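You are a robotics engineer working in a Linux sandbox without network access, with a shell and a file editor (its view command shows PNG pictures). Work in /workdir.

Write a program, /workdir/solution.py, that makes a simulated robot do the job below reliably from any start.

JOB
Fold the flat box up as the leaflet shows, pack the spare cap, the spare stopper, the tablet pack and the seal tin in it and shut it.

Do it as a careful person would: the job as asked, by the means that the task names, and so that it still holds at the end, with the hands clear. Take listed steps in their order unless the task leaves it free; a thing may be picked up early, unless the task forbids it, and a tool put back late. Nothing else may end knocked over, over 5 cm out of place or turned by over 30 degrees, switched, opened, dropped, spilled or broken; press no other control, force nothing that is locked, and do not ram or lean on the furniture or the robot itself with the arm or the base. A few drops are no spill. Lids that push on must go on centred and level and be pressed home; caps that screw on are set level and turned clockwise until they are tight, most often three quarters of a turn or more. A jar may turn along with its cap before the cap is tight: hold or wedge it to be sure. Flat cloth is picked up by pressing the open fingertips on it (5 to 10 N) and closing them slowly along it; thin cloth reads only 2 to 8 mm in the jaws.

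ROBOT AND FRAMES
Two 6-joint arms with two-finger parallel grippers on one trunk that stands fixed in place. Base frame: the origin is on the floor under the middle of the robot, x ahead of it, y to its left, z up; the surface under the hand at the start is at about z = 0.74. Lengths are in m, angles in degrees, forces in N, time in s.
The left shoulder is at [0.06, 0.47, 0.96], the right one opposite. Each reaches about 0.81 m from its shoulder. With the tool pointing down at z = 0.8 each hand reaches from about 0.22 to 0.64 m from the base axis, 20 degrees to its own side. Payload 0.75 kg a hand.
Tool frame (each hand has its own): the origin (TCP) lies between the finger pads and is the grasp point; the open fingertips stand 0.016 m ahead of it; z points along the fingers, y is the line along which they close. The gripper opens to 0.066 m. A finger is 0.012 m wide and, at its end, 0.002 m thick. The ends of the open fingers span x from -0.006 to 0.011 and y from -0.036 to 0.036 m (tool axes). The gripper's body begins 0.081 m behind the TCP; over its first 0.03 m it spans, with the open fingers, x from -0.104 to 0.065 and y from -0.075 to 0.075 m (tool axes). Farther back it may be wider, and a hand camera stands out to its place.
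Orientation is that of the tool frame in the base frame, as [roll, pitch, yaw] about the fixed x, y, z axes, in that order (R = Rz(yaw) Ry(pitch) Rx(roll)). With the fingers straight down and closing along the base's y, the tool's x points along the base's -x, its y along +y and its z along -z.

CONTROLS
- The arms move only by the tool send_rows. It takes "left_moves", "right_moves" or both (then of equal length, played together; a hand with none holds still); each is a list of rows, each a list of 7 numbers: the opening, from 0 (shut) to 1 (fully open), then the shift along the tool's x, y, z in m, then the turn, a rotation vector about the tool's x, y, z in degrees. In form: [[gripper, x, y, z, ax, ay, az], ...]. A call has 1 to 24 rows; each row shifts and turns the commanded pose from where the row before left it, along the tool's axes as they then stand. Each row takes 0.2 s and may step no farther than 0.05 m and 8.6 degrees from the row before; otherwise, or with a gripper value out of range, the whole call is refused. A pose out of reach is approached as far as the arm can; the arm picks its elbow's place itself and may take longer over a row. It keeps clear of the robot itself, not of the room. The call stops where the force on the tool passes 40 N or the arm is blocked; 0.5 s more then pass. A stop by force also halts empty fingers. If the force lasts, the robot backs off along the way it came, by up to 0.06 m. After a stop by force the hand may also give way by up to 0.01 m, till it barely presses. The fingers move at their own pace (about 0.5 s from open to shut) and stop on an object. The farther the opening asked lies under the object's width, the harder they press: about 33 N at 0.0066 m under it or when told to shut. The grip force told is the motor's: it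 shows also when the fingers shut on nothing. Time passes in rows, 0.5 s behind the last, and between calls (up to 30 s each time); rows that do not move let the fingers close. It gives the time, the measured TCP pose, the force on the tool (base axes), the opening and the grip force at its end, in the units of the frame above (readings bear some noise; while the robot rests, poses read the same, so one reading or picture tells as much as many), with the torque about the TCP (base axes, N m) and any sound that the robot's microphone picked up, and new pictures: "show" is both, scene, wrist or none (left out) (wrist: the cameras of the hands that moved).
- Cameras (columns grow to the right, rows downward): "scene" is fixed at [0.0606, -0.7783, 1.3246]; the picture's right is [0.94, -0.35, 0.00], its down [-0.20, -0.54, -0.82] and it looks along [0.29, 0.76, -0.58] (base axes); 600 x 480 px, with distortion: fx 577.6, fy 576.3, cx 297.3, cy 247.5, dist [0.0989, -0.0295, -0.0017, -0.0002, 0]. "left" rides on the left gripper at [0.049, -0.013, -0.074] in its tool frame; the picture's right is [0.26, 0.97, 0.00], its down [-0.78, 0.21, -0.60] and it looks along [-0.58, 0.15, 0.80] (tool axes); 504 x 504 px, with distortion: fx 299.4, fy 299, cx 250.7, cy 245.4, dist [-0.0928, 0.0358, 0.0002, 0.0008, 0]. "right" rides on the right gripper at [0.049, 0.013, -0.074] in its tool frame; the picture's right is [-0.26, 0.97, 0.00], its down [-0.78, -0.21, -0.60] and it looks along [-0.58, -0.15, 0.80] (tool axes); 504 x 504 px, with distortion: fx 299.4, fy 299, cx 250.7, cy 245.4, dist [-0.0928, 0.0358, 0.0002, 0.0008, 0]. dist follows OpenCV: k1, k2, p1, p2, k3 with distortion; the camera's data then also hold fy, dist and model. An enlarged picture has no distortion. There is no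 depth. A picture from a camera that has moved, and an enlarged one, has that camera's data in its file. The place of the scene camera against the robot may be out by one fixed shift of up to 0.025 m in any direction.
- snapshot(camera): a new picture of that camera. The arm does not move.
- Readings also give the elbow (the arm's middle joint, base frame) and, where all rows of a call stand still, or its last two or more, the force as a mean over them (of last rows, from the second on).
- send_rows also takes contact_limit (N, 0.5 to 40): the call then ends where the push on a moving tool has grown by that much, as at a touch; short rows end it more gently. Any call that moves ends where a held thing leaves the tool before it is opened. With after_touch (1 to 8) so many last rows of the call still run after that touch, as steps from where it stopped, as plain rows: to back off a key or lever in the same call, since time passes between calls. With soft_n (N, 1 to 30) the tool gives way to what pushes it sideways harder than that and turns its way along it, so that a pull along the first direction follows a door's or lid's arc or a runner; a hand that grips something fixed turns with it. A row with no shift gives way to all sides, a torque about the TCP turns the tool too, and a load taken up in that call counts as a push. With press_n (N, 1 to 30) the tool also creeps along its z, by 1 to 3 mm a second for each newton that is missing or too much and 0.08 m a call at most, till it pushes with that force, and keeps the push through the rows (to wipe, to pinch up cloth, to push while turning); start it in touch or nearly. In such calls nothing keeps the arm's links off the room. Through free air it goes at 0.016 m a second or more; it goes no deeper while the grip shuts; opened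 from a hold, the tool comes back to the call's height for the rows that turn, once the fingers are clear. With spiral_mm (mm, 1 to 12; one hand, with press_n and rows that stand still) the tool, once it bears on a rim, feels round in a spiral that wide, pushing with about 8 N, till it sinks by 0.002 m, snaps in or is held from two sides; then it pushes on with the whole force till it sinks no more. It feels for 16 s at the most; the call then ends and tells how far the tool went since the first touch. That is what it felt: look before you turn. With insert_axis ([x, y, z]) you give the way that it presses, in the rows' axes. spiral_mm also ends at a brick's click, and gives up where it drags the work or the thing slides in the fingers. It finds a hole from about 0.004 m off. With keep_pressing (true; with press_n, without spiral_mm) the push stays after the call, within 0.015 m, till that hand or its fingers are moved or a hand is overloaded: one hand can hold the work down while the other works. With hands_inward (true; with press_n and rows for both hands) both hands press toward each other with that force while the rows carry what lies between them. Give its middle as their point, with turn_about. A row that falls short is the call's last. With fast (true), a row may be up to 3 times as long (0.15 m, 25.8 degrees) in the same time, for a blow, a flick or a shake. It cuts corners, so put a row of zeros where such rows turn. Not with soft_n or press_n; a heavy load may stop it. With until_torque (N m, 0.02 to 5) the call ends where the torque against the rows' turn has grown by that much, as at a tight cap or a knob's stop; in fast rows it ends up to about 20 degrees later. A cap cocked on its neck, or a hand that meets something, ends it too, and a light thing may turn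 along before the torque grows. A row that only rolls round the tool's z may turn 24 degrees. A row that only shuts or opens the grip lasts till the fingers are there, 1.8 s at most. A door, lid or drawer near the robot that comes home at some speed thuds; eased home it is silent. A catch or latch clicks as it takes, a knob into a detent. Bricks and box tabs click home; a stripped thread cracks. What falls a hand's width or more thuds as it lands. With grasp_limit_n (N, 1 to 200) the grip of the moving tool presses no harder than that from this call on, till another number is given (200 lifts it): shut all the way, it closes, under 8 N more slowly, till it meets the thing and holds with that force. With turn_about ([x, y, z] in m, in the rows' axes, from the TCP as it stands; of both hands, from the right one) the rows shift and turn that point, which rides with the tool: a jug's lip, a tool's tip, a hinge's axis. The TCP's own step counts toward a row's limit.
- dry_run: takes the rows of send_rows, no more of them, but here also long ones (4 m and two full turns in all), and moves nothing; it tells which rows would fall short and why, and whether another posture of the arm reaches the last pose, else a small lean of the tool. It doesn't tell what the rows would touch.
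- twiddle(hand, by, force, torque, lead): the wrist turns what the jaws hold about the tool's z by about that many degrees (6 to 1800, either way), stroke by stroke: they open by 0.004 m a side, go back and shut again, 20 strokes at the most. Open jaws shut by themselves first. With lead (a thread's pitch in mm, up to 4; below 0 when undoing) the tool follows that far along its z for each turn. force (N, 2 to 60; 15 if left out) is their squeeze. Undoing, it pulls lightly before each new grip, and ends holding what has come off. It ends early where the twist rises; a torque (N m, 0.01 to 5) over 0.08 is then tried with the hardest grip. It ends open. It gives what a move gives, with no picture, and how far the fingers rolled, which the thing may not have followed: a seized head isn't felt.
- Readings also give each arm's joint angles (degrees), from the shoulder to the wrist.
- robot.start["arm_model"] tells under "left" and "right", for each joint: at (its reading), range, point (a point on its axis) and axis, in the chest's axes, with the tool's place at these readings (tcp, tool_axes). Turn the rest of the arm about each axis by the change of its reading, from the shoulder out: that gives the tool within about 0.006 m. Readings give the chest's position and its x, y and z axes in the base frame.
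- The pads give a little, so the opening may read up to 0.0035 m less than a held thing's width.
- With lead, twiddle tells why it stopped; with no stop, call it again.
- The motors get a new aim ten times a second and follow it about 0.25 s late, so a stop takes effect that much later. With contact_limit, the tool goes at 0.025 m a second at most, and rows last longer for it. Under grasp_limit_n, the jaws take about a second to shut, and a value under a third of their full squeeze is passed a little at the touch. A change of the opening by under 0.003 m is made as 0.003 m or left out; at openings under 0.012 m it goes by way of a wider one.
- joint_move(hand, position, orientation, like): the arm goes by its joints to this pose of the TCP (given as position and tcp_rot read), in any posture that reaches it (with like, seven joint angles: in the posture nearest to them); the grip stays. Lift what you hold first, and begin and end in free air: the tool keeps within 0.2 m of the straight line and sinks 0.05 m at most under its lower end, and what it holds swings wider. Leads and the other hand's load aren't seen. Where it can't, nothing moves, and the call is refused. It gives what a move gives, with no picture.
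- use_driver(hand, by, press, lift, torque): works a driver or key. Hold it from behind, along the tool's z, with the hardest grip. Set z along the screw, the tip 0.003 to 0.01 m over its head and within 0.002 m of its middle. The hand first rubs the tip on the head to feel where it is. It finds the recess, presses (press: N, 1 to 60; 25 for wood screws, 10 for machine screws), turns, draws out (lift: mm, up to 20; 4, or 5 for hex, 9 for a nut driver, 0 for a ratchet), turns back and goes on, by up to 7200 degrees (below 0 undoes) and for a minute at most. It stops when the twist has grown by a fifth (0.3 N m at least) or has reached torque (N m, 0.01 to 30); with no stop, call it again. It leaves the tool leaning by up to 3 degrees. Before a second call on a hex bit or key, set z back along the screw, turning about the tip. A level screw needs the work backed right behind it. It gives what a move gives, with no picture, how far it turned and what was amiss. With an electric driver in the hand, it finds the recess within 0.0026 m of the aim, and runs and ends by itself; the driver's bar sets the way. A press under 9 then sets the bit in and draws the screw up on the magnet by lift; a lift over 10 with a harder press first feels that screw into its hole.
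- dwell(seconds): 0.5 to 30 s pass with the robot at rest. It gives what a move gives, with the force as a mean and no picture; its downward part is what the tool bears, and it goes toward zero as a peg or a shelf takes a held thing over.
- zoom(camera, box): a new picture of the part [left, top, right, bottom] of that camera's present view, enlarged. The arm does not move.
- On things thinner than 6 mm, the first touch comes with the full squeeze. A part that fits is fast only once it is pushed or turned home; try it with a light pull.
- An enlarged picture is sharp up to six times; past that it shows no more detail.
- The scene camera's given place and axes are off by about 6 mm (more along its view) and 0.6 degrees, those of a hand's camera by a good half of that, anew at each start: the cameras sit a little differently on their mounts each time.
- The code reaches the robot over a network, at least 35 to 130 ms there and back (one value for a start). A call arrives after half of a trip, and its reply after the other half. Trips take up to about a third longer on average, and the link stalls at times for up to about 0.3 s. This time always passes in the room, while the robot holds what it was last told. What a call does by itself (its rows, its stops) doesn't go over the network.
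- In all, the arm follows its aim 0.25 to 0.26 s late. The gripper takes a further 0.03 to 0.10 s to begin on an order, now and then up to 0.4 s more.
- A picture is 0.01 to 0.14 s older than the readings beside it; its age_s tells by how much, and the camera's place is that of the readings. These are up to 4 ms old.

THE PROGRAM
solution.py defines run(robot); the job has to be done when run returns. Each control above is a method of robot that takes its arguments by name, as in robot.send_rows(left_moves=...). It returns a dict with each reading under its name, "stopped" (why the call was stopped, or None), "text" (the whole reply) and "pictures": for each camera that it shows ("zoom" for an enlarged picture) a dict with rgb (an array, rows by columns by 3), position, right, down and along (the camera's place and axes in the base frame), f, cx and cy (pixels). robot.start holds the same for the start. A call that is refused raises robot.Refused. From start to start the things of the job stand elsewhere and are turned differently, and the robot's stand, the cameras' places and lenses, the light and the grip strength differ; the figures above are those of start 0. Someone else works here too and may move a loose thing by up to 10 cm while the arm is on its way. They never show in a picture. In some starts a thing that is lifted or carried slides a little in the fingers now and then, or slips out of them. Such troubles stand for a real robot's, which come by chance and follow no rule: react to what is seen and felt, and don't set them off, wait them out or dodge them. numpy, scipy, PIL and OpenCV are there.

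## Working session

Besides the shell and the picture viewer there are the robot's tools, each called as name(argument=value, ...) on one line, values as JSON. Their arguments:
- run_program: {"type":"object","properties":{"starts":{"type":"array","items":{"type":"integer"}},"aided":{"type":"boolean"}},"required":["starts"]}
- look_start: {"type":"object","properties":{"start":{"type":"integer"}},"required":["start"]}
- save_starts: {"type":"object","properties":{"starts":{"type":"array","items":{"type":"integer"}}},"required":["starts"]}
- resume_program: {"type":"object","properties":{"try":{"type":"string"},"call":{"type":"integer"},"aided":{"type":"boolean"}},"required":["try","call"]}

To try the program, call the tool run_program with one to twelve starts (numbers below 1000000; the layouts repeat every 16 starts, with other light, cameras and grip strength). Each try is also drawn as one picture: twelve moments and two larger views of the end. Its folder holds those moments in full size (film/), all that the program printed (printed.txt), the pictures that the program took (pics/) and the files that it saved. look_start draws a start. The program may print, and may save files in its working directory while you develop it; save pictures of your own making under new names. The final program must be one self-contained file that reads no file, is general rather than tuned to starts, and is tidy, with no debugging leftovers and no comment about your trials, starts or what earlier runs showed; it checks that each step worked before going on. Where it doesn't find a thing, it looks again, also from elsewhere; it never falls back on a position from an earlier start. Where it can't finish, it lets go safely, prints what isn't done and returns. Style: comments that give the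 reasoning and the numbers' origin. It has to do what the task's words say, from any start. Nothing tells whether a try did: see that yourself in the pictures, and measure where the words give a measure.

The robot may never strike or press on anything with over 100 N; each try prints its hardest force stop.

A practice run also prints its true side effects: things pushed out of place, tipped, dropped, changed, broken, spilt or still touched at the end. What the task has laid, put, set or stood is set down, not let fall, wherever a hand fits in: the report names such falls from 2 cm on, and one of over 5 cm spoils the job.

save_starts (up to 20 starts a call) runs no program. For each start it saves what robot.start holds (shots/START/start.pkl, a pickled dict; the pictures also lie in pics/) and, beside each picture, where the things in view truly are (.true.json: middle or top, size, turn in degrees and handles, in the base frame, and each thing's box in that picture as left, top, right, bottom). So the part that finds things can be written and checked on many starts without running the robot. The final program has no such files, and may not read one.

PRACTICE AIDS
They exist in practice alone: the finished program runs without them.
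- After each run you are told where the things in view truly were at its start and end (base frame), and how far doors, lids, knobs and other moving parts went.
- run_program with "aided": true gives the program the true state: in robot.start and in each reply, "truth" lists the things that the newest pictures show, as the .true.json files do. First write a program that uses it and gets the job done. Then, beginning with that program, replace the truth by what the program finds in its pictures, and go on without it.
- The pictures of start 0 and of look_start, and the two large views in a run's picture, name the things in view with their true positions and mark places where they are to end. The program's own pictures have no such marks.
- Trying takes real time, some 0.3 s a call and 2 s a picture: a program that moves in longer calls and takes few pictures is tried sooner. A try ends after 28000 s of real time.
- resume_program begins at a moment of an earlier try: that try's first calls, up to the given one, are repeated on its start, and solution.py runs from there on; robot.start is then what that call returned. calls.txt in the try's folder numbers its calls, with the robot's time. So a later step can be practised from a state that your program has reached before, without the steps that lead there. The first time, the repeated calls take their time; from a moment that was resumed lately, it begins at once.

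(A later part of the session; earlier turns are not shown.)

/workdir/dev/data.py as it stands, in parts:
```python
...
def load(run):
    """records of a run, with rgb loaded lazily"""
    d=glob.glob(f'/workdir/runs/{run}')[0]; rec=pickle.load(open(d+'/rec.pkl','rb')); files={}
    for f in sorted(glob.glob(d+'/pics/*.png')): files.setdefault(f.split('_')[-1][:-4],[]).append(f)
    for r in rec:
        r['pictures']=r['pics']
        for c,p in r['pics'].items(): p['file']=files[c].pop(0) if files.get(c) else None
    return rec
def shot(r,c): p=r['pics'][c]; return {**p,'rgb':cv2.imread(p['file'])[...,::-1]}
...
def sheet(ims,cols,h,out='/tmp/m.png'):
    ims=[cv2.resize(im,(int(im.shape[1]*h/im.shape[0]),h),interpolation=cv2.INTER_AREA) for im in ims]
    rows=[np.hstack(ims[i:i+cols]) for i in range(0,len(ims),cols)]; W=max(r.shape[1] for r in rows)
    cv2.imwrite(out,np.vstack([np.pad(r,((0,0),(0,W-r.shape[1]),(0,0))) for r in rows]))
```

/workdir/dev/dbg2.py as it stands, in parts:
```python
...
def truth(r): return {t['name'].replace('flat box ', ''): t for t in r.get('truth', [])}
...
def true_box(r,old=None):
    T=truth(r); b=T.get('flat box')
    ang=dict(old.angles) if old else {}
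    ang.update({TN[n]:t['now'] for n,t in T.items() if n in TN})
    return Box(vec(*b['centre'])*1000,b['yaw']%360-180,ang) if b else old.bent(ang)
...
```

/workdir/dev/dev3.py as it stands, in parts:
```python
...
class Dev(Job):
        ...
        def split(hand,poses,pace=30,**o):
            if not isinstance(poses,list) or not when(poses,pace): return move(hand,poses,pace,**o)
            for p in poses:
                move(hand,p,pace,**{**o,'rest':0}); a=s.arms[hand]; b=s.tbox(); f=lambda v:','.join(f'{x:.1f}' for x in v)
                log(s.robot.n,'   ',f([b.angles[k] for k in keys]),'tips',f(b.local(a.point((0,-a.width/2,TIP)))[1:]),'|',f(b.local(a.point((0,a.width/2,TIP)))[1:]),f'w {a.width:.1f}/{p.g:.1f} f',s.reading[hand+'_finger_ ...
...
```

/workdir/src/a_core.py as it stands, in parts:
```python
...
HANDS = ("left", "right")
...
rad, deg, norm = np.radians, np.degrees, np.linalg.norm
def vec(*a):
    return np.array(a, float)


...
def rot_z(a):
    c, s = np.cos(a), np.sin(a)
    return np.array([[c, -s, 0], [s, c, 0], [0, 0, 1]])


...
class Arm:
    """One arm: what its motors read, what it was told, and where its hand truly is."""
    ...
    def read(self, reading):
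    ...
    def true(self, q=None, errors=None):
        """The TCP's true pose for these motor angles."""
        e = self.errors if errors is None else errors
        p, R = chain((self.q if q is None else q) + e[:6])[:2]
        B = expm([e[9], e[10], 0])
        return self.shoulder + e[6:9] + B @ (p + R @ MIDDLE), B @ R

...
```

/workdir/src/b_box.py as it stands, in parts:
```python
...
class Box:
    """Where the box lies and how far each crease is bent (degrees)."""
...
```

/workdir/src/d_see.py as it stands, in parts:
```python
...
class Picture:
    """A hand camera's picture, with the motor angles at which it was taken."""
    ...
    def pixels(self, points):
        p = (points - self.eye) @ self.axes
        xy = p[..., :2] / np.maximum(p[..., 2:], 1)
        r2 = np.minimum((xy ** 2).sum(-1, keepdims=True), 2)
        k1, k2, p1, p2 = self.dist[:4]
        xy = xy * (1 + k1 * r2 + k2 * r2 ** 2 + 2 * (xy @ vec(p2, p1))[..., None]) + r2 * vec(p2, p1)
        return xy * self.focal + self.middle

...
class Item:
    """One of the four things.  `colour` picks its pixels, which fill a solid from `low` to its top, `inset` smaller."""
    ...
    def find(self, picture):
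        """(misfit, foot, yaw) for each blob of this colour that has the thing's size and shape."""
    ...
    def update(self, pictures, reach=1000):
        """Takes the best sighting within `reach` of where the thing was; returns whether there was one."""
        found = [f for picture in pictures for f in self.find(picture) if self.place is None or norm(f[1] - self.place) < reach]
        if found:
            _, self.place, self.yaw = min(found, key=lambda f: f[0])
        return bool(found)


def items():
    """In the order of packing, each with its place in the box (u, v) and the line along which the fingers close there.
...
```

```bash
cd /workdir && cat dev/dev3.py dev/mk.sh; cat dev/data.py; cat dev/t_item.py; cat runs/059_start7/log.txt | cut -c1-220 | tail -30; ls runs/059_start7 runs/059_start7/pics | tail -50
```

```text
import sys,base64,time
FAKE=False; AID=False
def short(k): return k if isinstance(k,str) else k[0].replace(' ear','E')+'NxF'[k[1]+1]
class Dev(Job):
    off=None; shown={}; looks=[]; marks={}
    def tbox(s):
        "true box in the calibrated frame"
        s.tb=b=true_box(s.robot.rec[-1],getattr(s,'tb',None))
        if s.off is None: return b
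        return Box(s.off[0]+rot_z(rad(s.off[2]))@(b.centre-s.off[1]),b.yaw+s.off[2],b.angles)
    def take(s,r):
        super().take(r)
        if 'truth' in r: s.tbox()
    def note(s,t):
        if isinstance(t,Calibration):
            if 'truth' in s.robot.start: T=true_box(s.robot.start); s.off=(s.box.centre,T.centre,s.box.yaw-T.yaw)
            E=t.misfit(t.state,t.sightings)
            return log(s.robot.n,'cal',len(E),'chi',max(norm(x[4]@e) for x,e in zip(t.sightings,E)).round(1),'blank',s.box.centre[:2],round(s.box.yaw,1),'front',s.table.front,'back',s.far_limit([-300,-150,0,150,300]),[(i.name[-3:],i.place[:2].round().tolist()) for i in s.items])
        if t[0]=='LOOK': return 0 if FAKE else s.looked(*t[1:])
        if FAKE: return log('   ',t) if t[0] in('arrange','trouble') else 0
        if 'truth' not in s.robot.start: return log(s.robot.n,t)
        if s.table: s.mark(s.robot.n,True)
        b=s.tbox(); a=b.angles; new={k:v for k,v in a.items() if abs(v-s.shown.get(k,0))>=1.5}; s.shown={**s.shown,**new}
        f=lambda v:','.join(f'{x:.0f}' for x in v); W=s.box.frame()[0].T; d=s.box.local(b.centre)
        log(s.robot.n,t,'|',' '.join(f"{short(k)}={v:.0f}" for k,v in new.items()),f'| d {f(d[:2])} {b.yaw-s.box.yaw:.0f}',*(['tilt',t] if (t:=truth(s.robot.rec[-1]).get('flat box',{}).get('tilt')) else []),'|',
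            ' '.join(f"{h[0]} {f(s.box.local(k.point()))} e {f(W@(k.point()-k.goal.p))} F {f(W@k.force)} w{k.width:.0f}" for h,k in s.arms.items() if k.point()[2]<TABLE+150))
    def looked(s,box,doubts,guesses,reach):
        T=s.tbox() if 'truth' in s.robot.start else None
        pk=lambda b:b and (b.centre,b.yaw,b.angles)
        s.looks.append(dict(n=s.robot.n,call=len(s.robot.rec)-1,guess=pk(guesses[0]),guesses=[pk(g) for g in guesses],reach=reach,true=pk(T),box=pk(box),doubts=list(doubts),errors={h:a.errors for h,a in s.arms.items()},mount={h:(a.mount,a.shoulder) for h,a in s.arms.items()})); pickle.dump(s.looks,open('looks.pkl','wb'))
        if box is None: return log(s.robot.n,'LOOK failed')
        old,s.box=s.box,box; s.mark(s.robot.n,True); s.box=old
        log(s.robot.n,'LOOK',box.centre[:2],round(box.yaw,1),' '.join(f'{short(k)}={box.angles[k]:.0f}'+(f'({T.angles[k]:.0f})' if T and abs(T.angles[k]-box.angles[k])>2 else '') for k in HINGES if k in doubts or T and abs(T.angles[k]-box.angles[k])>5),
            *(['POSE OFF',(box.centre-T.centre)[:2],round(box.yaw-T.yaw,1)] if T and (norm(box.centre-T.centre)>3 or abs(box.yaw-T.yaw)>1.5) else []))
    def mark(s,name,quiet=False):
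        if FAKE: return
        st=dict(arms={h:{**vars(a),'goal':vars(a.goal)} for h,a in s.arms.items()},box=(s.box.centre,s.box.yaw,s.box.angles),off=s.off,
                table={**vars(s.table),'free':np.packbits(s.table.free)},items=[(i.place,i.yaw) for i in s.items],tb=(s.tb.centre,s.tb.yaw,s.tb.angles) if hasattr(s,'tb') else None)
        if quiet: s.marks[name]=pickle.dumps((s.robot.n,st)); return
        pickle.dump((s.robot.n,st),open(f'mark_{name}.pkl','wb')); log('MARK',name,s.robot.n)
    def restore(s,blob):
        s.robot.n,st=pickle.loads(blob)
        for h,a in st['arms'].items(): vars(s.arms[h]).update(a); s.arms[h].goal=Pose(**a['goal'])
        s.box=Box(*st['box']); s.off=st['off']; s.table=Table.__new__(Table); vars(s.table).update(st['table']); s.table.free=np.unpackbits(s.table.free).reshape(GRID.shape[:2]); s.far_limit=s.table.far_limit
        if st['tb']: s.tb=Box(*st['tb'])
        for i,(p,y) in zip(s.items,st['items']): i.place,i.yaw=p,y
    def steps(s,first='survey',last=None):
        if STATE: s.restore(base64.b64decode(STATE))
        L=[f.__name__ for f,_ in STEPS]
        for name in L[L.index(first):L.index(last or L[-1])+1]:
            log('==',name); getattr(s,name)(); s.mark(name)
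    def fine(s,t,keys=FRONT):
        a=s.tbox().angles; s.note((t,)+tuple(round(a[k],1) for k in keys))
    def stepwise(s,keys=FRONT,when=lambda poses,pace:True):
        "from now on each pose of a move is a call of its own, and is logged"
        move=s.move
        def split(hand,poses,pace=30,**o):
            if not isinstance(poses,list) or not when(poses,pace): return move(hand,poses,pace,**o)
            for p in poses:
                move(hand,p,pace,**{**o,'rest':0}); a=s.arms[hand]; b=s.tbox(); f=lambda v:','.join(f'{x:.1f}' for x in v)
                log(s.robot.n,'   ',f([b.angles[k] for k in keys]),'tips',f(b.local(a.point((0,-a.width/2,TIP)))[1:]),'|',f(b.local(a.point((0,a.width/2,TIP)))[1:]),f'w {a.width:.1f}/{p.g:.1f} f',s.reading[hand+'_finger_force'],'F',f(b.frame()[0].T@a.force),'box',f(s.box.local(b.centre)[:2]),'tilt',truth(s.robot.rec[-1]).get('flat box',{}).get('tilt'))
        s.move=split
#!/bin/bash
# mk.sh exp.py [markfile]: program + development layer + experiment -> solution.py
cd /workdir
cat src/*.py dev/dbg2.py dev/dev3.py > solution.py
[ -n "$2" ] && echo "STATE='$(base64 -w0 $2)'" >> solution.py
cat dev/$1 >> solution.py
python3 -c "import ast;ast.parse(open('solution.py').read())"
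import sys,pickle,glob,cv2,numpy as np,os
sys.path.insert(0,'/workdir')
import solution as S
from solution import *
def load(run):
    """records of a run, with rgb loaded lazily"""
    d=glob.glob(f'/workdir/runs/{run}')[0]; rec=pickle.load(open(d+'/rec.pkl','rb')); files={}
    for f in sorted(glob.glob(d+'/pics/*.png')): files.setdefault(f.split('_')[-1][:-4],[]).append(f)
    for r in rec:
        r['pictures']=r['pics']
        for c,p in r['pics'].items(): p['file']=files[c].pop(0) if files.get(c) else None
    return rec
def shot(r,c): p=r['pics'][c]; return {**p,'rgb':cv2.imread(p['file'])[...,::-1]}
def overlay(pic,rgb,box,scale=1):
    im=cv2.resize(np.ascontiguousarray(rgb[...,::-1]),None,fx=scale,fy=scale,interpolation=cv2.INTER_CUBIC); P,A,_,B=box.contours(pic.eye)
    for u,b in zip((pic.pixels(P)+.5)*scale-.5,B):
        if abs(u).max()<3000: cv2.circle(im,(int(u[0]*16),int(u[1]*16)),12,(0,255,0) if b else (0,0,255),-1,cv2.LINE_AA,4)
    return im
def sheet(ims,cols,h,out='/tmp/m.png'):
    ims=[cv2.resize(im,(int(im.shape[1]*h/im.shape[0]),h),interpolation=cv2.INTER_AREA) for im in ims]
    rows=[np.hstack(ims[i:i+cols]) for i in range(0,len(ims),cols)]; W=max(r.shape[1] for r in rows)
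    cv2.imwrite(out,np.vstack([np.pad(r,((0,0),(0,W-r.shape[1]),(0,0))) for r in rows]))
from data import *
D=[]
for st in (0,1,3,7,9,10,11,13):
    rec=load(f'049_start{st}'); _,err,c,yaw=pickle.load(open(f'cal_{st}.pkl','rb')); box=Box(c,yaw); T=true_box(rec[0]); arms={h:Arm(h,rec[0]) for h in HANDS}; pics=[]; things={}
    for r in rec:
        things.update(truth(r))
        for h in HANDS:
            if h in r['pics']: arms[h].errors=err[h]; arms[h].read(r); s=shot(r,h); pics.append(Picture(arms[h],s))
    D.append((st,pics,{n:box.centre+rot_z(rad(box.yaw-T.yaw))@(vec(*t['centre'])*1000-T.centre) for n,t in things.items() if 'centre' in t}))
dark=lambda p,d:(p.light < np.median(p.light[p.table | p.card]) - d)
V={}
for ins in (0,1.5): V[f'stop top {ins}']=Item("spare stopper",39,39,26,lambda p:dark(p,.55)&(np.abs(p.warmth-.45)<.3),0,0,low=26,inset=ins)
for d,low in ((.6,0),(.6,6),(.75,6)): V[f'stop dark {d} {low}']=Item("spare stopper",39,39,26,lambda p,d=d:dark(p,d)&(p.warmth<.8),0,0,low=low)
for ins in (3,4.5,5.5): V[f'tin {ins}']=Item("seal tin",50,50,19,lambda p:(p.greenness>.22)&(p.warmth>1.3),0,0,low=19,inset=ins)
for n,it in V.items():
    R=[];false=0;miss=0
    for st,pics,T in D:
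        F=[(f[0],norm((f[1]-T[it.name])[:2])) for p in pics for f in it.find(p)]
        R+=[f for f in F if f[1]<20]; false+=sum(f[1]>=20 for f in F); miss+=not any(f[1]<20 for f in F)
    R=np.array(R); print(n,'n',len(R),'misfit',np.percentile(R[:,0]*100,[10,50,90]),'err',np.percentile(R[:,1],[50,90,100]),'false',false,'miss',miss)
== survey
58 cal 22 chi 0.9 blank [259.2  49.9] 37.6 front 162.0 back [736. 811. 607. 565. 556.] [('ack', [306.0, -276.0]), ('tin', [462.0, -302.0]), ('cap', [296.0, 498.0]), ('per', [515.0, 411.0])]
MARK survey 58
== clear_table
98 ('trouble', 'the spare stopper could not be gripped') |  | d 0,0 0 | 
143 ('trouble', 'the spare stopper could not be gripped') |  | d 0,0 0 | 
191 ('trouble', 'the spare stopper could not be gripped') |  | d 0,0 0 | 
238 ('trouble', 'the spare stopper could not be gripped') |  | d 0,0 0 | 
Traceback (most recent call last):
  File "solution.py", line 1766, in run
    try: main(robot)
         ~~~~^^^^^^^
  File "solution.py", line 1819, in main
    def main(robot): Dev(robot).steps('survey','shut')
                     ~~~~~~~~~~~~~~~~^^^^^^^^^^^^^^^^^
  File "solution.py", line 1818, in steps
    log('==',name); getattr(s,name)(); s.mark(name)
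                    ~~~~~~~~~~~~~~~^^
  File "solution.py", line 1659, in clear_table
    self.until(lambda: not self.in_the_way(item), lambda: self.park(item), lambda: self.check_on(item), 4)
    ~~~~~~~~~~^^^^^^^^^^^^^^^^^^^^^^^^^^^^^^^^^^^^^^^^^^^^^^^^^^^^^^^^^^^^^^^^^^^^^^^^^^^^^^^^^^^^^^^^^^^^
  File "solution.py", line 1644, in until
    raise Trouble("it did not work in several tries")
<run_path>.Trouble: it did not work in several tries

226_left.json
226_left.png
234_left.json
234_left.png
236_left.json
236_left.png
238_left.json
238_left.png
240_left.json
240_left.png
242_left.json
242_left.png
244_left.json
244_left.png
247_left.json
247_left.png
249_left.json
249_left.png
251_left.json
251_left.png
253_left.json
253_left.png
255_left.json
255_left.png
257_left.json
257_left.png
260_left.json
260_left.png
262_left.json
262_left.png
264_left.json
264_left.png
266_left.json
266_left.png
268_left.json
268_left.png
270_left.json
270_left.png
273_left.json
273_left.png
275_left.json
275_left.png
277_left.json
277_left.png
283_left.json
283_left.png
285_left.json
285_left.png
287_left.json
287_left.png
```

```bash
cd /workdir && cat dev/dbg2.py; cd dev; python3 - <<'E'
from data import *
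rec=load('059_start7')
ims=[]
for i,r in enumerate(rec[58:99],58):
    if 'left' in r['pics']:
        s=shot(r,'left'); im=np.ascontiguousarray(s['rgb'][...,::-1]); cv2.putText(im,str(i),(10,30),0,1,(0,0,255),2); ims.append(im); print(i,r['left_position'],r['left_tcp_rot'])
sheet(ims[:12],4,380)
E
```

```text
# ---- development only
import pickle
_LOG = []
def log(*a):
    if not _LOG: _LOG.append(open('log.txt', 'w'))
    print(*a, file=_LOG[0], flush=True)
np.set_printoptions(precision=1, suppress=True, linewidth=170)
def truth(r): return {t['name'].replace('flat box ', ''): t for t in r.get('truth', [])}
def angles(r):
    T = truth(r)
    return ' '.join(f"{''.join(w[0] for w in n.split())}={t['now']:.0f}" for n, t in sorted(T.items()) if 'now' in t and abs(t['now']) >= .5) + (f"  box {T['flat box']['centre']} {T['flat box']['yaw']} tilt {T['flat box']['tilt']}" if 'flat box' in T else '')
MAXSTOPS = 99
class Quit(BaseException): pass
class Spy:
    def __init__(s, robot): s._r = robot; s.start = robot.start; s.Refused = robot.Refused; s.n = 0; s.rec = []; s.keep('start', {}, robot.start)
    def keep(s, name, kw, r):
        d = {k: v for k, v in r.items() if k not in ('pictures', 'text')}; d['call'] = name; d['n'] = s.n; d['kw'] = kw
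        d['pics'] = {c: {k: v for k, v in p.items() if k != 'rgb'} for c, p in r.get('pictures', {}).items()}; s.rec.append(d)
    def __getattr__(s, name):
        def f(**kw):
            r = getattr(s._r, name)(**kw); s.n += 1; s.keep(name, kw, r)
            if r.get('stopped'):
                log('   STOP', s.n, r['stopped'][:110]); s.stops = s.__dict__.get('stops', 0) + 1
                if s.stops > MAXSTOPS: raise Quit()
            for k in r:
                if 'sound' in k or 'heard' in k: log('   SOUND', s.n, k, r[k])
            return r
        return f
    def save(s): pickle.dump(s.rec, open('rec.pkl', 'wb'))
TN={'front wall':'front','wall top':'top','inner wall':'inner','back wall':'back','lid':'lid','lid flap':'flap'}
for _s,_n in((FAR,'left'),(NEAR,'right')):
    TN.update({_n+' side':('side',_s),_n+' front ear':('front ear',_s),_n+' back ear':('back ear',_s),_n+' lid wing':('wing',_s)})
def true_box(r,old=None):
    T=truth(r); b=T.get('flat box')
    ang=dict(old.angles) if old else {}
    ang.update({TN[n]:t['now'] for n,t in T.items() if n in TN})
    return Box(vec(*b['centre'])*1000,b['yaw']%360-180,ang) if b else old.bent(ang)
STATE=None
def run(robot):
    robot=Spy(robot)
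    try: main(robot)
    except Quit: pass
    except Exception:
        import traceback; log(''.join(l for l in traceback.format_exc().splitlines(1) if '^^' not in l and '~~' not in l)[-420:])
    finally: robot.save(); pickle.dump(Dev.marks,open('marks.pkl','wb'))
60 [0.503, 0.4301, 0.9244] [-178.8, -16.2, 166.4]
62 [0.4933, 0.4506, 1.0171] [-178.8, -15.8, 169.0]
64 [0.4877, 0.2689, 1.0164] [-178.2, -14.5, 146.2]
66 [0.3039, 0.4513, 1.0165] [-178.6, -15.5, 165.4]
68 [0.5045, 0.4323, 0.9241] [-178.7, -15.8, 166.6]
70 [0.4935, 0.4511, 1.0165] [-178.7, -15.8, 169.2]
72 [0.4885, 0.2705, 1.0159] [-178.2, -14.4, 146.2]
74 [0.3039, 0.452, 1.0163] [-178.7, -15.6, 165.5]
76 [0.5046, 0.4312, 0.9236] [-178.8, -15.7, 166.9]
78 [0.4933, 0.4503, 1.0143] [-178.6, -16.1, 168.9]
80 [0.4887, 0.2703, 1.0162] [-178.2, -14.4, 146.1]
82 [0.3046, 0.4519, 1.0165] [-178.6, -15.7, 165.3]
84 [0.5047, 0.4305, 0.9243] [-178.6, -16.0, 166.9]
86 [0.4934, 0.4498, 1.0151] [-178.5, -16.1, 169.0]
88 [0.4891, 0.2694, 1.0164] [-178.2, -14.4, 146.1]
90 [0.304, 0.4511, 1.0165] [-178.7, -15.7, 165.5]
92 [0.5042, 0.4316, 0.9243] [-178.8, -15.8, 166.6]
94 [0.4928, 0.4512, 1.0149] [-178.8, -16.1, 169.3]
96 [0.4888, 0.2704, 1.0167] [-178.2, -14.4, 146.1]
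98 [0.3042, 0.4519, 1.0164] [-178.8, -15.5, 165.5]
```

View /tmp/m.png

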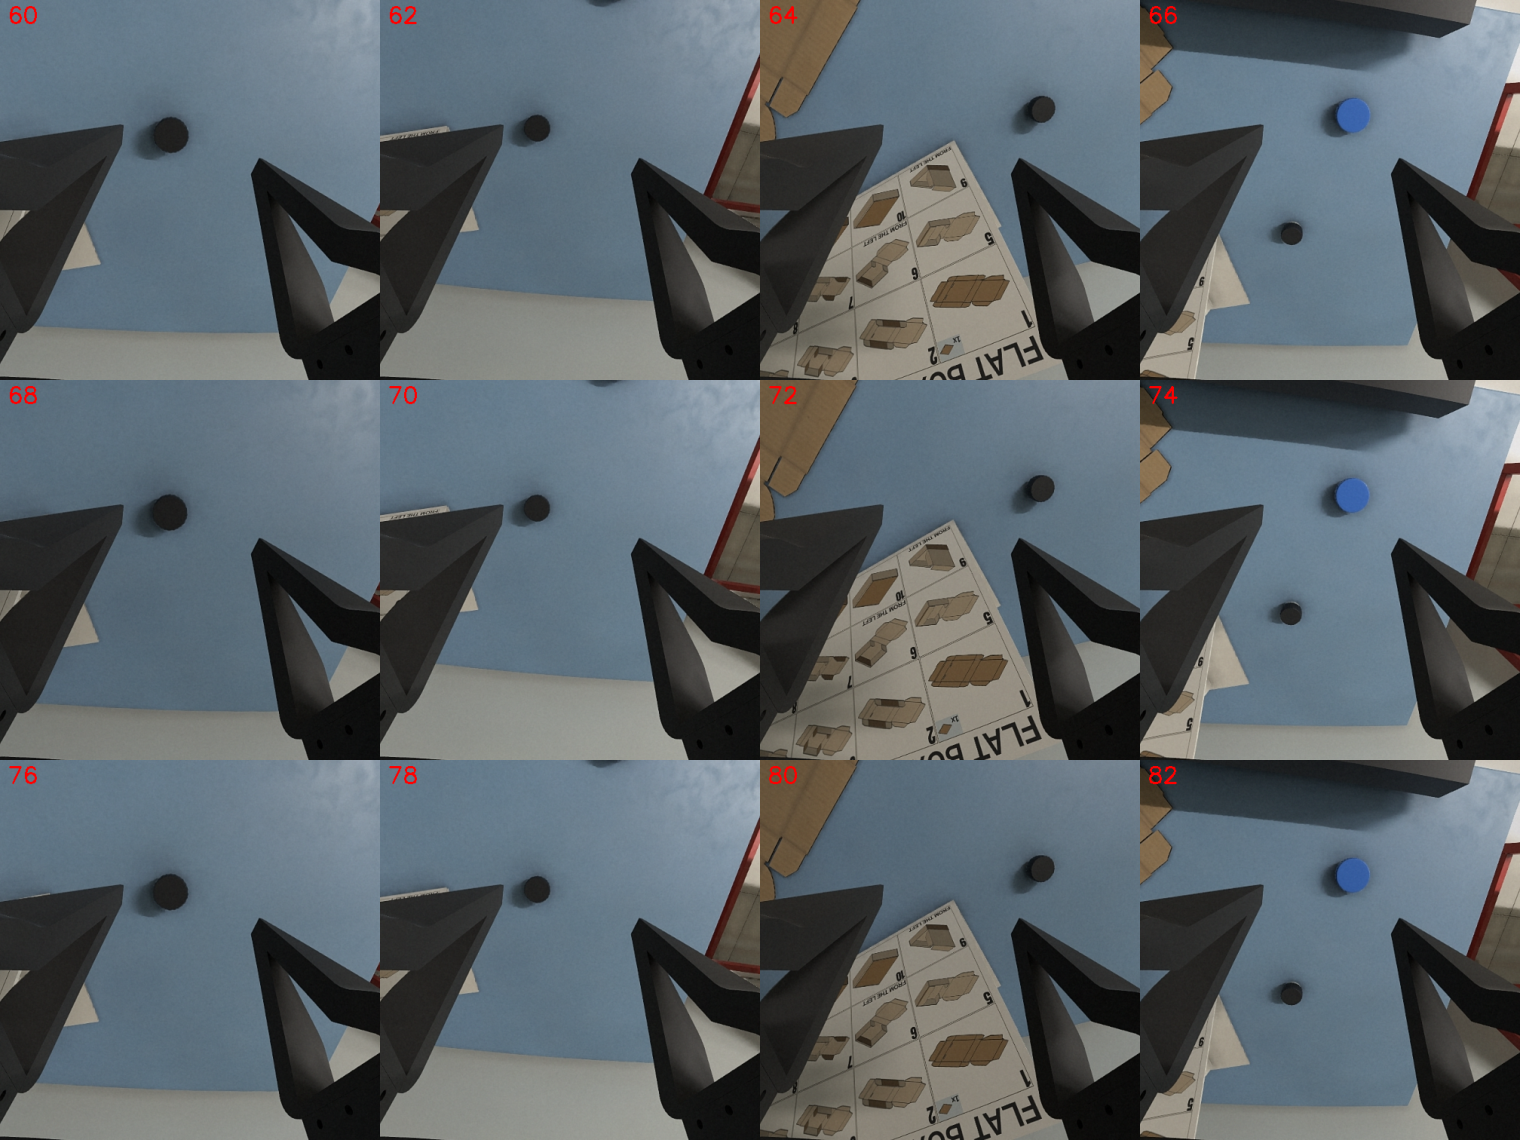

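```bash
cd /workdir/dev; cat > /tmp/t.py <<'E'
from data import *
import pickle
rec=load('059_start7')
n,st=pickle.load(open('../runs/059_start7/mark_survey.pkl','rb'))
arms={h:Arm(h,rec[0]) for h in HANDS}
for h in HANDS: arms[h].errors=st['arms'][h]['errors']
ims=[]
it=items()[3]
for i in (60,62,64,66):
    r=rec[i]; arms['left'].read(r); s=shot(r,'left'); p=Picture(arms['left'],s)
    u=p.pixels(vec(515,411,760)).astype(int); sl=np.s_[u[1]-50:u[1]+50,u[0]-60:u[0]+50]
    print(i,it.find(p))
    g=lambda a,lo,hi: cv2.applyColorMap(np.uint8(np.clip((a[sl]-lo)/(hi-lo),0,1)*255),cv2.COLORMAP_JET)
    ims+=[np.ascontiguousarray(np.uint8(np.clip(s['rgb'][sl][...,::-1]*2.,0,255))),g(p.light,-1.5,.5),g(p.warmth,-.5,1),g(it.colour(p)*1.,0,1)]
sheet(ims,4,250)
E
PYTHONPATH=. python3 /tmp/t.py
```

```text
Traceback (most recent call last):
  File "/tmp/t.py", line 1, in <module>
    from data import *
  File "/workdir/dev/data.py", line 1, in <module>
    import sys,pickle,glob,cv2,numpy as np,os
ModuleNotFoundError: No module named 'cv2'
```

View /tmp/m.png

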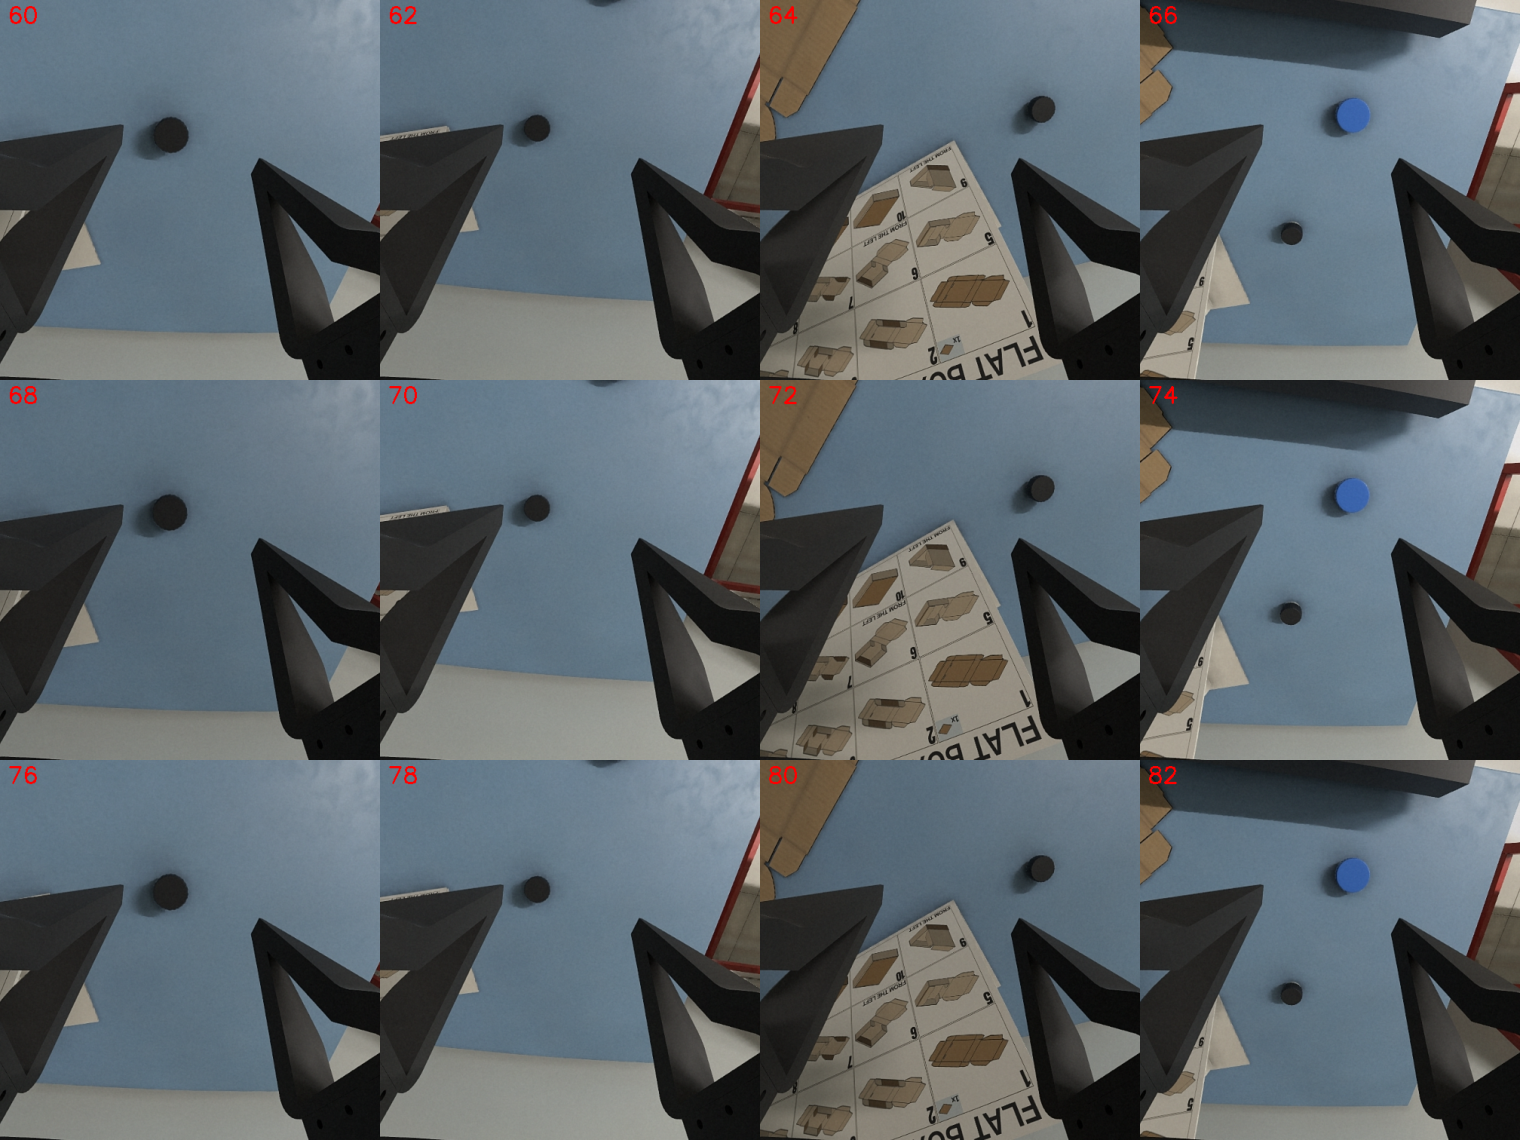

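```bash
cd /workdir/dev; python3 - < /tmp/t.py
```

```text
60 []
62 []
64 []
66 [(np.float64(0.22813688212927752), array([515.5, 410.9, 740. ]), 0)]
```

View /tmp/m.png

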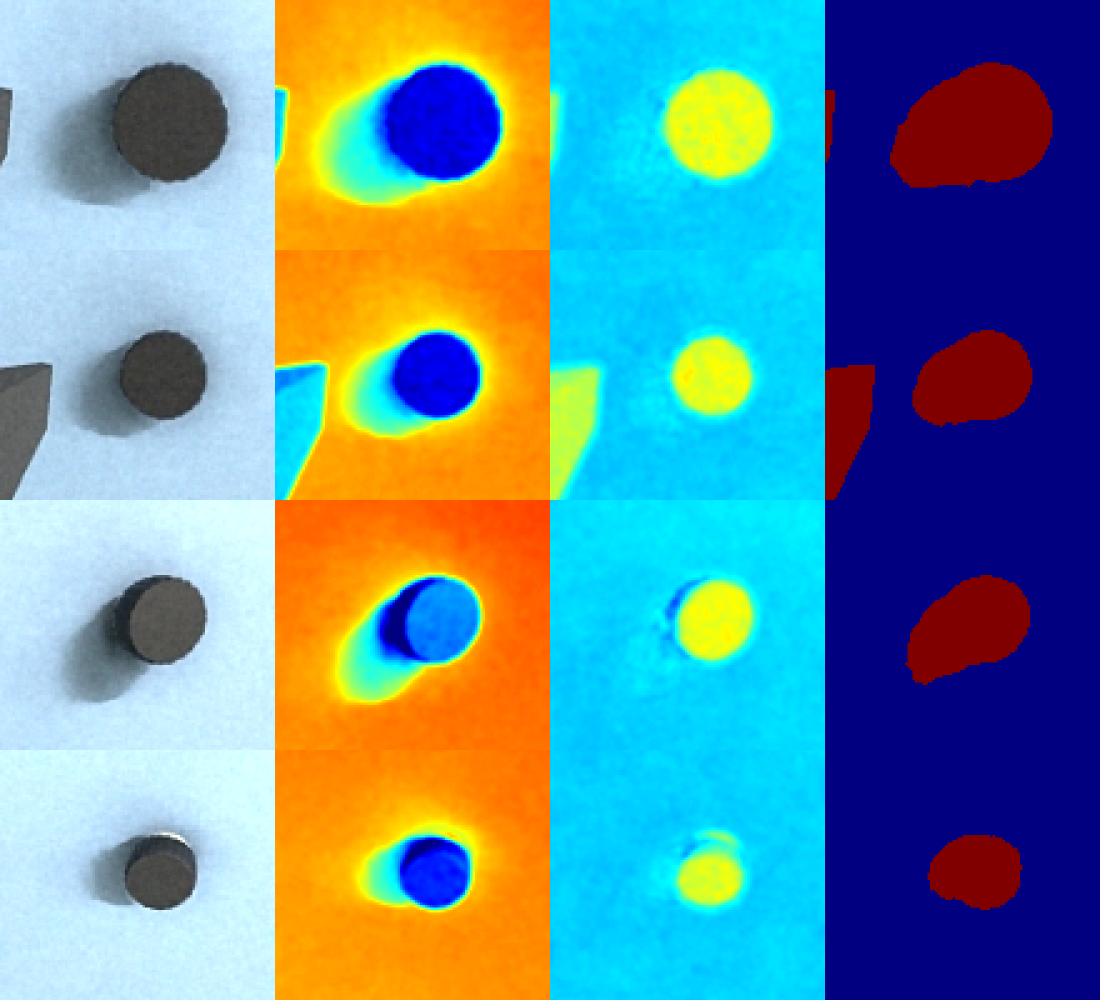

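```bash
cd /workdir/dev; cat > pics.py <<'E'
from data import *
def run_pictures(run,last=400):
    "(record no, Picture, true item places in the calibrated frame) for each picture of a whole aided run"
    rec=load(run); n,st=pickle.load(open(f'../runs/{run}/mark_survey.pkl','rb')); arms={h:Arm(h,rec[0]) for h in HANDS}; off=st['off']; things={}
    for h in HANDS: arms[h].errors=st['arms'][h]['errors']
    for i,r in enumerate(rec[:last]):
        things.update(truth(r))
        for h in HANDS:
            if h in r['pics'] and i:
                arms[h].read(r)
                yield i,h,Picture(arms[h],shot(r,h)),{n:off[0]+rot_z(rad(off[2]))@(vec(*t['centre'])*1000-off[1]) for n,t in things.items() if 'centre' in t}
def cal_pictures(st):
    rec=load(f'049_start{st}'); _,err,c,yaw=pickle.load(open(f'cal_{st}.pkl','rb')); box=Box(c,yaw); T=true_box(rec[0]); arms={h:Arm(h,rec[0]) for h in HANDS}; things={}
    for i,r in enumerate(rec):
        things.update(truth(r))
        for h in HANDS:
            if h in r['pics']:
                arms[h].errors=err[h]; arms[h].read(r)
                yield i,h,Picture(arms[h],shot(r,h)),{n:box.centre+rot_z(rad(box.yaw-T.yaw))@(vec(*t['centre'])*1000-T.centre) for n,t in things.items() if 'centre' in t}
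E
python3 - <<'E'
from pics import *
V={'old':items()[3]}
for low in (26,20,14):
  for w,d in ((.2,.4),(.25,.4),(.2,.25)):
    V[f'top {low} {w} {d}']=Item("spare stopper",39,39,26,lambda p,w=w,d=d:(p.light<-d)&(np.abs(p.warmth-.42)<w)&(p.greenness<.2),0,0,low=low,inset=0)
R={k:[] for k in V}; F={k:0 for k in V}; N=0
import itertools
for name,src in [(r,run_pictures(r,140)) for r in('059_start0','059_start3','059_start7','059_start10')]+[(s,cal_pictures(s)) for s in (0,1,3,7,9,10,11,13)]:
    for i,h,p,T in src:
        t=T.get('spare stopper')
        if t is None: continue
        vis=(np.abs(p.pixels(t)-p.middle)<200).all() and norm((t-p.eye)[:2])<0.7*(p.eye[2]-740); N+=vis
        for k,it in V.items():
            f=[(x[0],norm((x[1]-t)[:2])) for x in it.find(p)]
            F[k]+=sum(x[1]>=20 for x in f); R[k]+=[x for x in f if x[1]<20 and vis]
print(N)
for k in V:
    r=np.array(R[k]); print(k,'n',len(r),'misfit',np.percentile(r[:,0]*100,[10,50,90]),'err',np.percentile(r[:,1],[50,90,100]),'false',F[k])
E
```

```text
76
old n 35 misfit [ 7.1 14.  27.2] err [2.8 6.9 8.6] false 1
top 26 0.2 0.4 n 57 misfit [22.6 25.4 28.3] err [1.3 2.1 3.9] false 1
top 26 0.25 0.4 n 64 misfit [17.6 20.7 25.1] err [1.5 2.7 3.7] false 1
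top 26 0.2 0.25 n 57 misfit [22.3 25.4 28.3] err [1.3 2.2 3.9] false 1
top 20 0.2 0.4 n 34 misfit [23.6 26.6 28.7] err [1.5 2.  3.6] false 1
top 20 0.25 0.4 n 55 misfit [21.1 24.2 27.6] err [1.4 1.9 3.3] false 2
top 20 0.2 0.25 n 34 misfit [23.6 26.4 28.1] err [1.5 2.  3.6] false 1
top 14 0.2 0.4 n 29 misfit [24.4 27.7 29.4] err [2.1 2.5 3.3] false 0
top 14 0.25 0.4 n 43 misfit [21.2 24.9 29.7] err [2.  2.6 3.1] false 0
top 14 0.2 0.25 n 30 misfit [24.4 27.7 29.4] err [2.  2.5 3.3] false 0
```

```bash
cd /workdir/dev; python3 - <<'E'
from pics import *
V={}
for low in (26,20,14):
  for ins in (1.5,2.5,3.5):
    for w in (.25,.3):
      V[f'top {low} {ins} {w}']=Item("spare stopper",39,39,26,lambda p,w=w:(p.light<-.4)&(np.abs(p.warmth-.45)<w)&(p.greenness<.2),0,0,low=low,inset=ins)
for it in items()[:3]: V[it.name]=it
R={k:[] for k in V}; F={k:0 for k in V}; N={k:0 for k in V}
for name,src in [(r,run_pictures(r,140)) for r in('059_start0','059_start3','059_start7','059_start10')]+[(s,cal_pictures(s)) for s in (0,1,3,7,9,10,11,13)]:
    for i,h,p,T in src:
        for k,it in V.items():
            t=T.get(it.name)
            if t is None: continue
            vis=(np.abs(p.pixels(t)-p.middle)<200).all() and norm((t-p.eye)[:2])<0.7*(p.eye[2]-740); N[k]+=vis
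            f=[(x[0],norm((x[1]-t)[:2])) for x in it.find(p)]
            F[k]+=sum(x[1]>=20 for x in f); R[k]+=[x for x in f if x[1]<20 and vis]
for k in V:
    r=np.array(R[k]); print(k,'n',len(r),'/',N[k],'misfit',np.percentile(r[:,0]*100,[10,50,90]),'err',np.percentile(r[:,1],[50,90,100]),'false',F[k])
E
```

```text
top 26 1.5 0.25 n 64 / 76 misfit [ 8.  11.8 15.7] err [1.5 2.8 3.9] false 1
top 26 1.5 0.3 n 64 / 76 misfit [ 5.5  7.8 12.7] err [1.5 2.9 4.2] false 1
top 26 2.5 0.25 n 64 / 76 misfit [2.9 5.4 9.1] err [1.5 2.8 3.9] false 0
top 26 2.5 0.3 n 64 / 76 misfit [ 2.9  5.5 14.7] err [1.5 2.9 4.2] false 0
top 26 3.5 0.25 n 64 / 76 misfit [ 5.1  9.  15.5] err [1.5 2.8 3.9] false 0
top 26 3.5 0.3 n 64 / 76 misfit [ 7.3 13.3 22.2] err [1.5 2.9 4.2] false 0
top 20 1.5 0.25 n 64 / 76 misfit [11.1 16.4 22.4] err [1.4 2.1 3.6] false 1
top 20 1.5 0.3 n 64 / 76 misfit [ 7.9 11.7 17.7] err [1.4 1.9 3.8] false 3
top 20 2.5 0.25 n 64 / 76 misfit [ 2.9  7.5 13.7] err [1.4 2.1 3.6] false 1
top 20 2.5 0.3 n 64 / 76 misfit [ 3.6  6.4 10.6] err [1.4 1.9 3.8] false 3
top 20 3.5 0.25 n 64 / 76 misfit [ 3.2  7.4 10.4] err [1.4 2.1 3.6] false 0
top 20 3.5 0.3 n 64 / 76 misfit [ 4.4  9.7 15.1] err [1.4 1.9 3.8] false 2
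top 14 1.5 0.25 n 59 / 76 misfit [13.1 18.1 26.1] err [2.1 3.2 4.3] false 0
top 14 1.5 0.3 n 64 / 76 misfit [ 9.5 16.2 22.2] err [2.  2.7 3.9] false 1
top 14 2.5 0.25 n 63 / 76 misfit [ 4.8 11.2 19.6] err [2.1 3.2 4.3] false 0
top 14 2.5 0.3 n 64 / 76 misfit [ 4.3  9.9 15.7] err [2.  2.7 3.9] false 1
top 14 3.5 0.25 n 64 / 76 misfit [ 5.1  8.8 15.4] err [2.1 3.2 4.3] false 0
top 14 3.5 0.3 n 64 / 76 misfit [ 7.  10.1 13.3] err [2.  2.7 3.9] false 1
tablet pack n 29 / 35 misfit [ 3.8  6.2 11.7] err [1.4 3.3 5.8] false 0
seal tin n 23 / 33 misfit [2.5 4.2 8.4] err [2.  3.6 4.4] false 0
spare cap n 39 / 40 misfit [5.  6.7 9.9] err [2.6 3.5 4.2] false 0
```

```bash
cd /workdir; grep -h gripped runs/05*/log.txt | sed 's/np.float64//g; s/|.*//' | grep -v trouble | cut -c1-100; python3 -c "
import json,glob
for f in sorted(glob.glob('shots/*/pics/*scene.true.json'))[:16]:
    J=json.load(open(f)); J=J if isinstance(J,list) else J.get('things',J)
    print(f.split('/')[1],[(t['name'][-7:],t.get('size')) for t in J if t['name'] in('spare stopper','spare cap','seal tin','tablet pack')])
"
```

```text
64 ('spare cap', 'gripped', 49.0, array([ 1.1, -0.1])) 
82 ('spare stopper', 'gripped', 37.8, array([0.6, 0.4])) 
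97 ('seal tin', 'gripped', 49.0, array([-0.2, -0.4])) 
64 ('spare cap', 'gripped', 49.5, array([1.4, 0.1])) 
78 ('spare stopper', 'gripped', 37.7, array([ 0.2, -0.4])) 
93 ('seal tin', 'gripped', 48.5, array([-0.6, -0.1])) 
107 ('tablet pack', 'gripped', 41.2, array([0.7, 3.6])) 
520 ('tablet pack', 'gripped', 41.2, array([ 0. , -0.5])) 
520 ('tablet pack', 'gripped', 41.4, array([ 0. , -0.3])) 
538 ('seal tin', 'gripped', 48.8, array([-0.4,  0.3])) 
571 ('spare cap', 'gripped', 49.5, array([2.3, 0.9])) 
585 ('spare stopper', 'gripped', 37.7, array([0.5, 0.1])) 
68 ('spare cap', 'gripped', 49.0, array([1.6, 0.6])) 
82 ('spare stopper', 'gripped', 37.8, array([0.6, 0.2])) 
97 ('seal tin', 'gripped', 49.0, array([-0.1, -0.3])) 
64 ('spare cap', 'gripped', 48.8, array([1.7, 0.5])) 
78 ('spare stopper', 'gripped', 37.8, array([ 1.1, -0.9])) 
93 ('tablet pack', 'gripped', 41.2, array([2.1, 0.5])) 
107 ('seal tin', 'gripped', 48.6, array([0.1, 0.3])) 
64 ('spare stopper', 'gripped', 37.8, array([ 0.9, -0.9])) 
78 ('spare cap', 'gripped', 48.9, array([ 0.5, -0.6])) 
93 ('tablet pack', 'gripped', 41.1, array([ 0.1, -3.1])) 
107 ('tablet pack', 'gripped', 41.0, array([ 1.8, -1.5])) 
121 ('tablet pack', 'gripped', 41.0, array([ 0.4, -0.7])) 
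135 ('tablet pack', 'gripped', 41.1, array([ 2.6, -1. ])) 
0 [('are cap', [0.05, 0.05, 0.024]), ('stopper', [0.039, 0.039, 0.026]), ('et pack', [0.075, 0.042, 0.02]), ('eal tin', [0.05, 0.05, 0.019])]
1 [('are cap', [0.05, 0.05, 0.024]), ('stopper', [0.039, 0.039, 0.026]), ('et pack', [0.075, 0.042, 0.02]), ('eal tin', [0.05, 0.05, 0.019])]
10 [('are cap', [0.05, 0.05, 0.024]), ('stopper', [0.039, 0.039, 0.026]), ('et pack', [0.075, 0.042, 0.02]), ('eal tin', [0.05, 0.05, 0.019])]
11 [('are cap', [0.05, 0.05, 0.024]), ('stopper', [0.039, 0.039, 0.026]), ('et pack', [0.075, 0.042, 0.02]), ('eal tin', [0.05, 0.05, 0.019])]
12 [('are cap', [0.05, 0.05, 0.024]), ('stopper', [0.039, 0.039, 0.026]), ('et pack', [0.075, 0.042, 0.02]), ('eal tin', [0.05, 0.05, 0.019])]
13 [('are cap', [0.05, 0.05, 0.024]), ('stopper', [0.039, 0.039, 0.026]), ('et pack', [0.075, 0.042, 0.02]), ('eal tin', [0.05, 0.05, 0.019])]
14 [('are cap', [0.05, 0.05, 0.024]), ('stopper', [0.039, 0.039, 0.026]), ('et pack', [0.075, 0.042, 0.02]), ('eal tin', [0.05, 0.05, 0.019])]
15 [('are cap', [0.05, 0.05, 0.024]), ('stopper', [0.039, 0.039, 0.026]), ('et pack', [0.075, 0.042, 0.02]), ('eal tin', [0.05, 0.05, 0.019])]
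2 [('are cap', [0.05, 0.05, 0.024]), ('stopper', [0.039, 0.039, 0.026]), ('et pack', [0.075, 0.042, 0.02]), ('eal tin', [0.05, 0.05, 0.019])]
3 [('are cap', [0.05, 0.05, 0.024]), ('stopper', [0.039, 0.039, 0.026]), ('et pack', [0.075, 0.042, 0.02]), ('eal tin', [0.05, 0.05, 0.019])]
4 [('are cap', [0.05, 0.05, 0.024]), ('stopper', [0.039, 0.039, 0.026]), ('et pack', [0.075, 0.042, 0.02]), ('eal tin', [0.05, 0.05, 0.019])]
5 [('are cap', [0.05, 0.05, 0.024]), ('stopper', [0.039, 0.039, 0.026]), ('et pack', [0.075, 0.042, 0.02]), ('eal tin', [0.05, 0.05, 0.019])]
6 [('are cap', [0.05, 0.05, 0.024]), ('stopper', [0.039, 0.039, 0.026]), ('et pack', [0.075, 0.042, 0.02]), ('eal tin', [0.05, 0.05, 0.019])]
7 [('are cap', [0.05, 0.05, 0.024]), ('stopper', [0.039, 0.039, 0.026]), ('et pack', [0.075, 0.042, 0.02]), ('eal tin', [0.05, 0.05, 0.019])]
8 [('are cap', [0.05, 0.05, 0.024]), ('stopper', [0.039, 0.039, 0.026]), ('et pack', [0.075, 0.042, 0.02]), ('eal tin', [0.05, 0.05, 0.019])]
9 [('are cap', [0.05, 0.05, 0.024]), ('stopper', [0.039, 0.039, 0.026]), ('et pack', [0.075, 0.042, 0.02]), ('eal tin', [0.05, 0.05, 0.019])]
```

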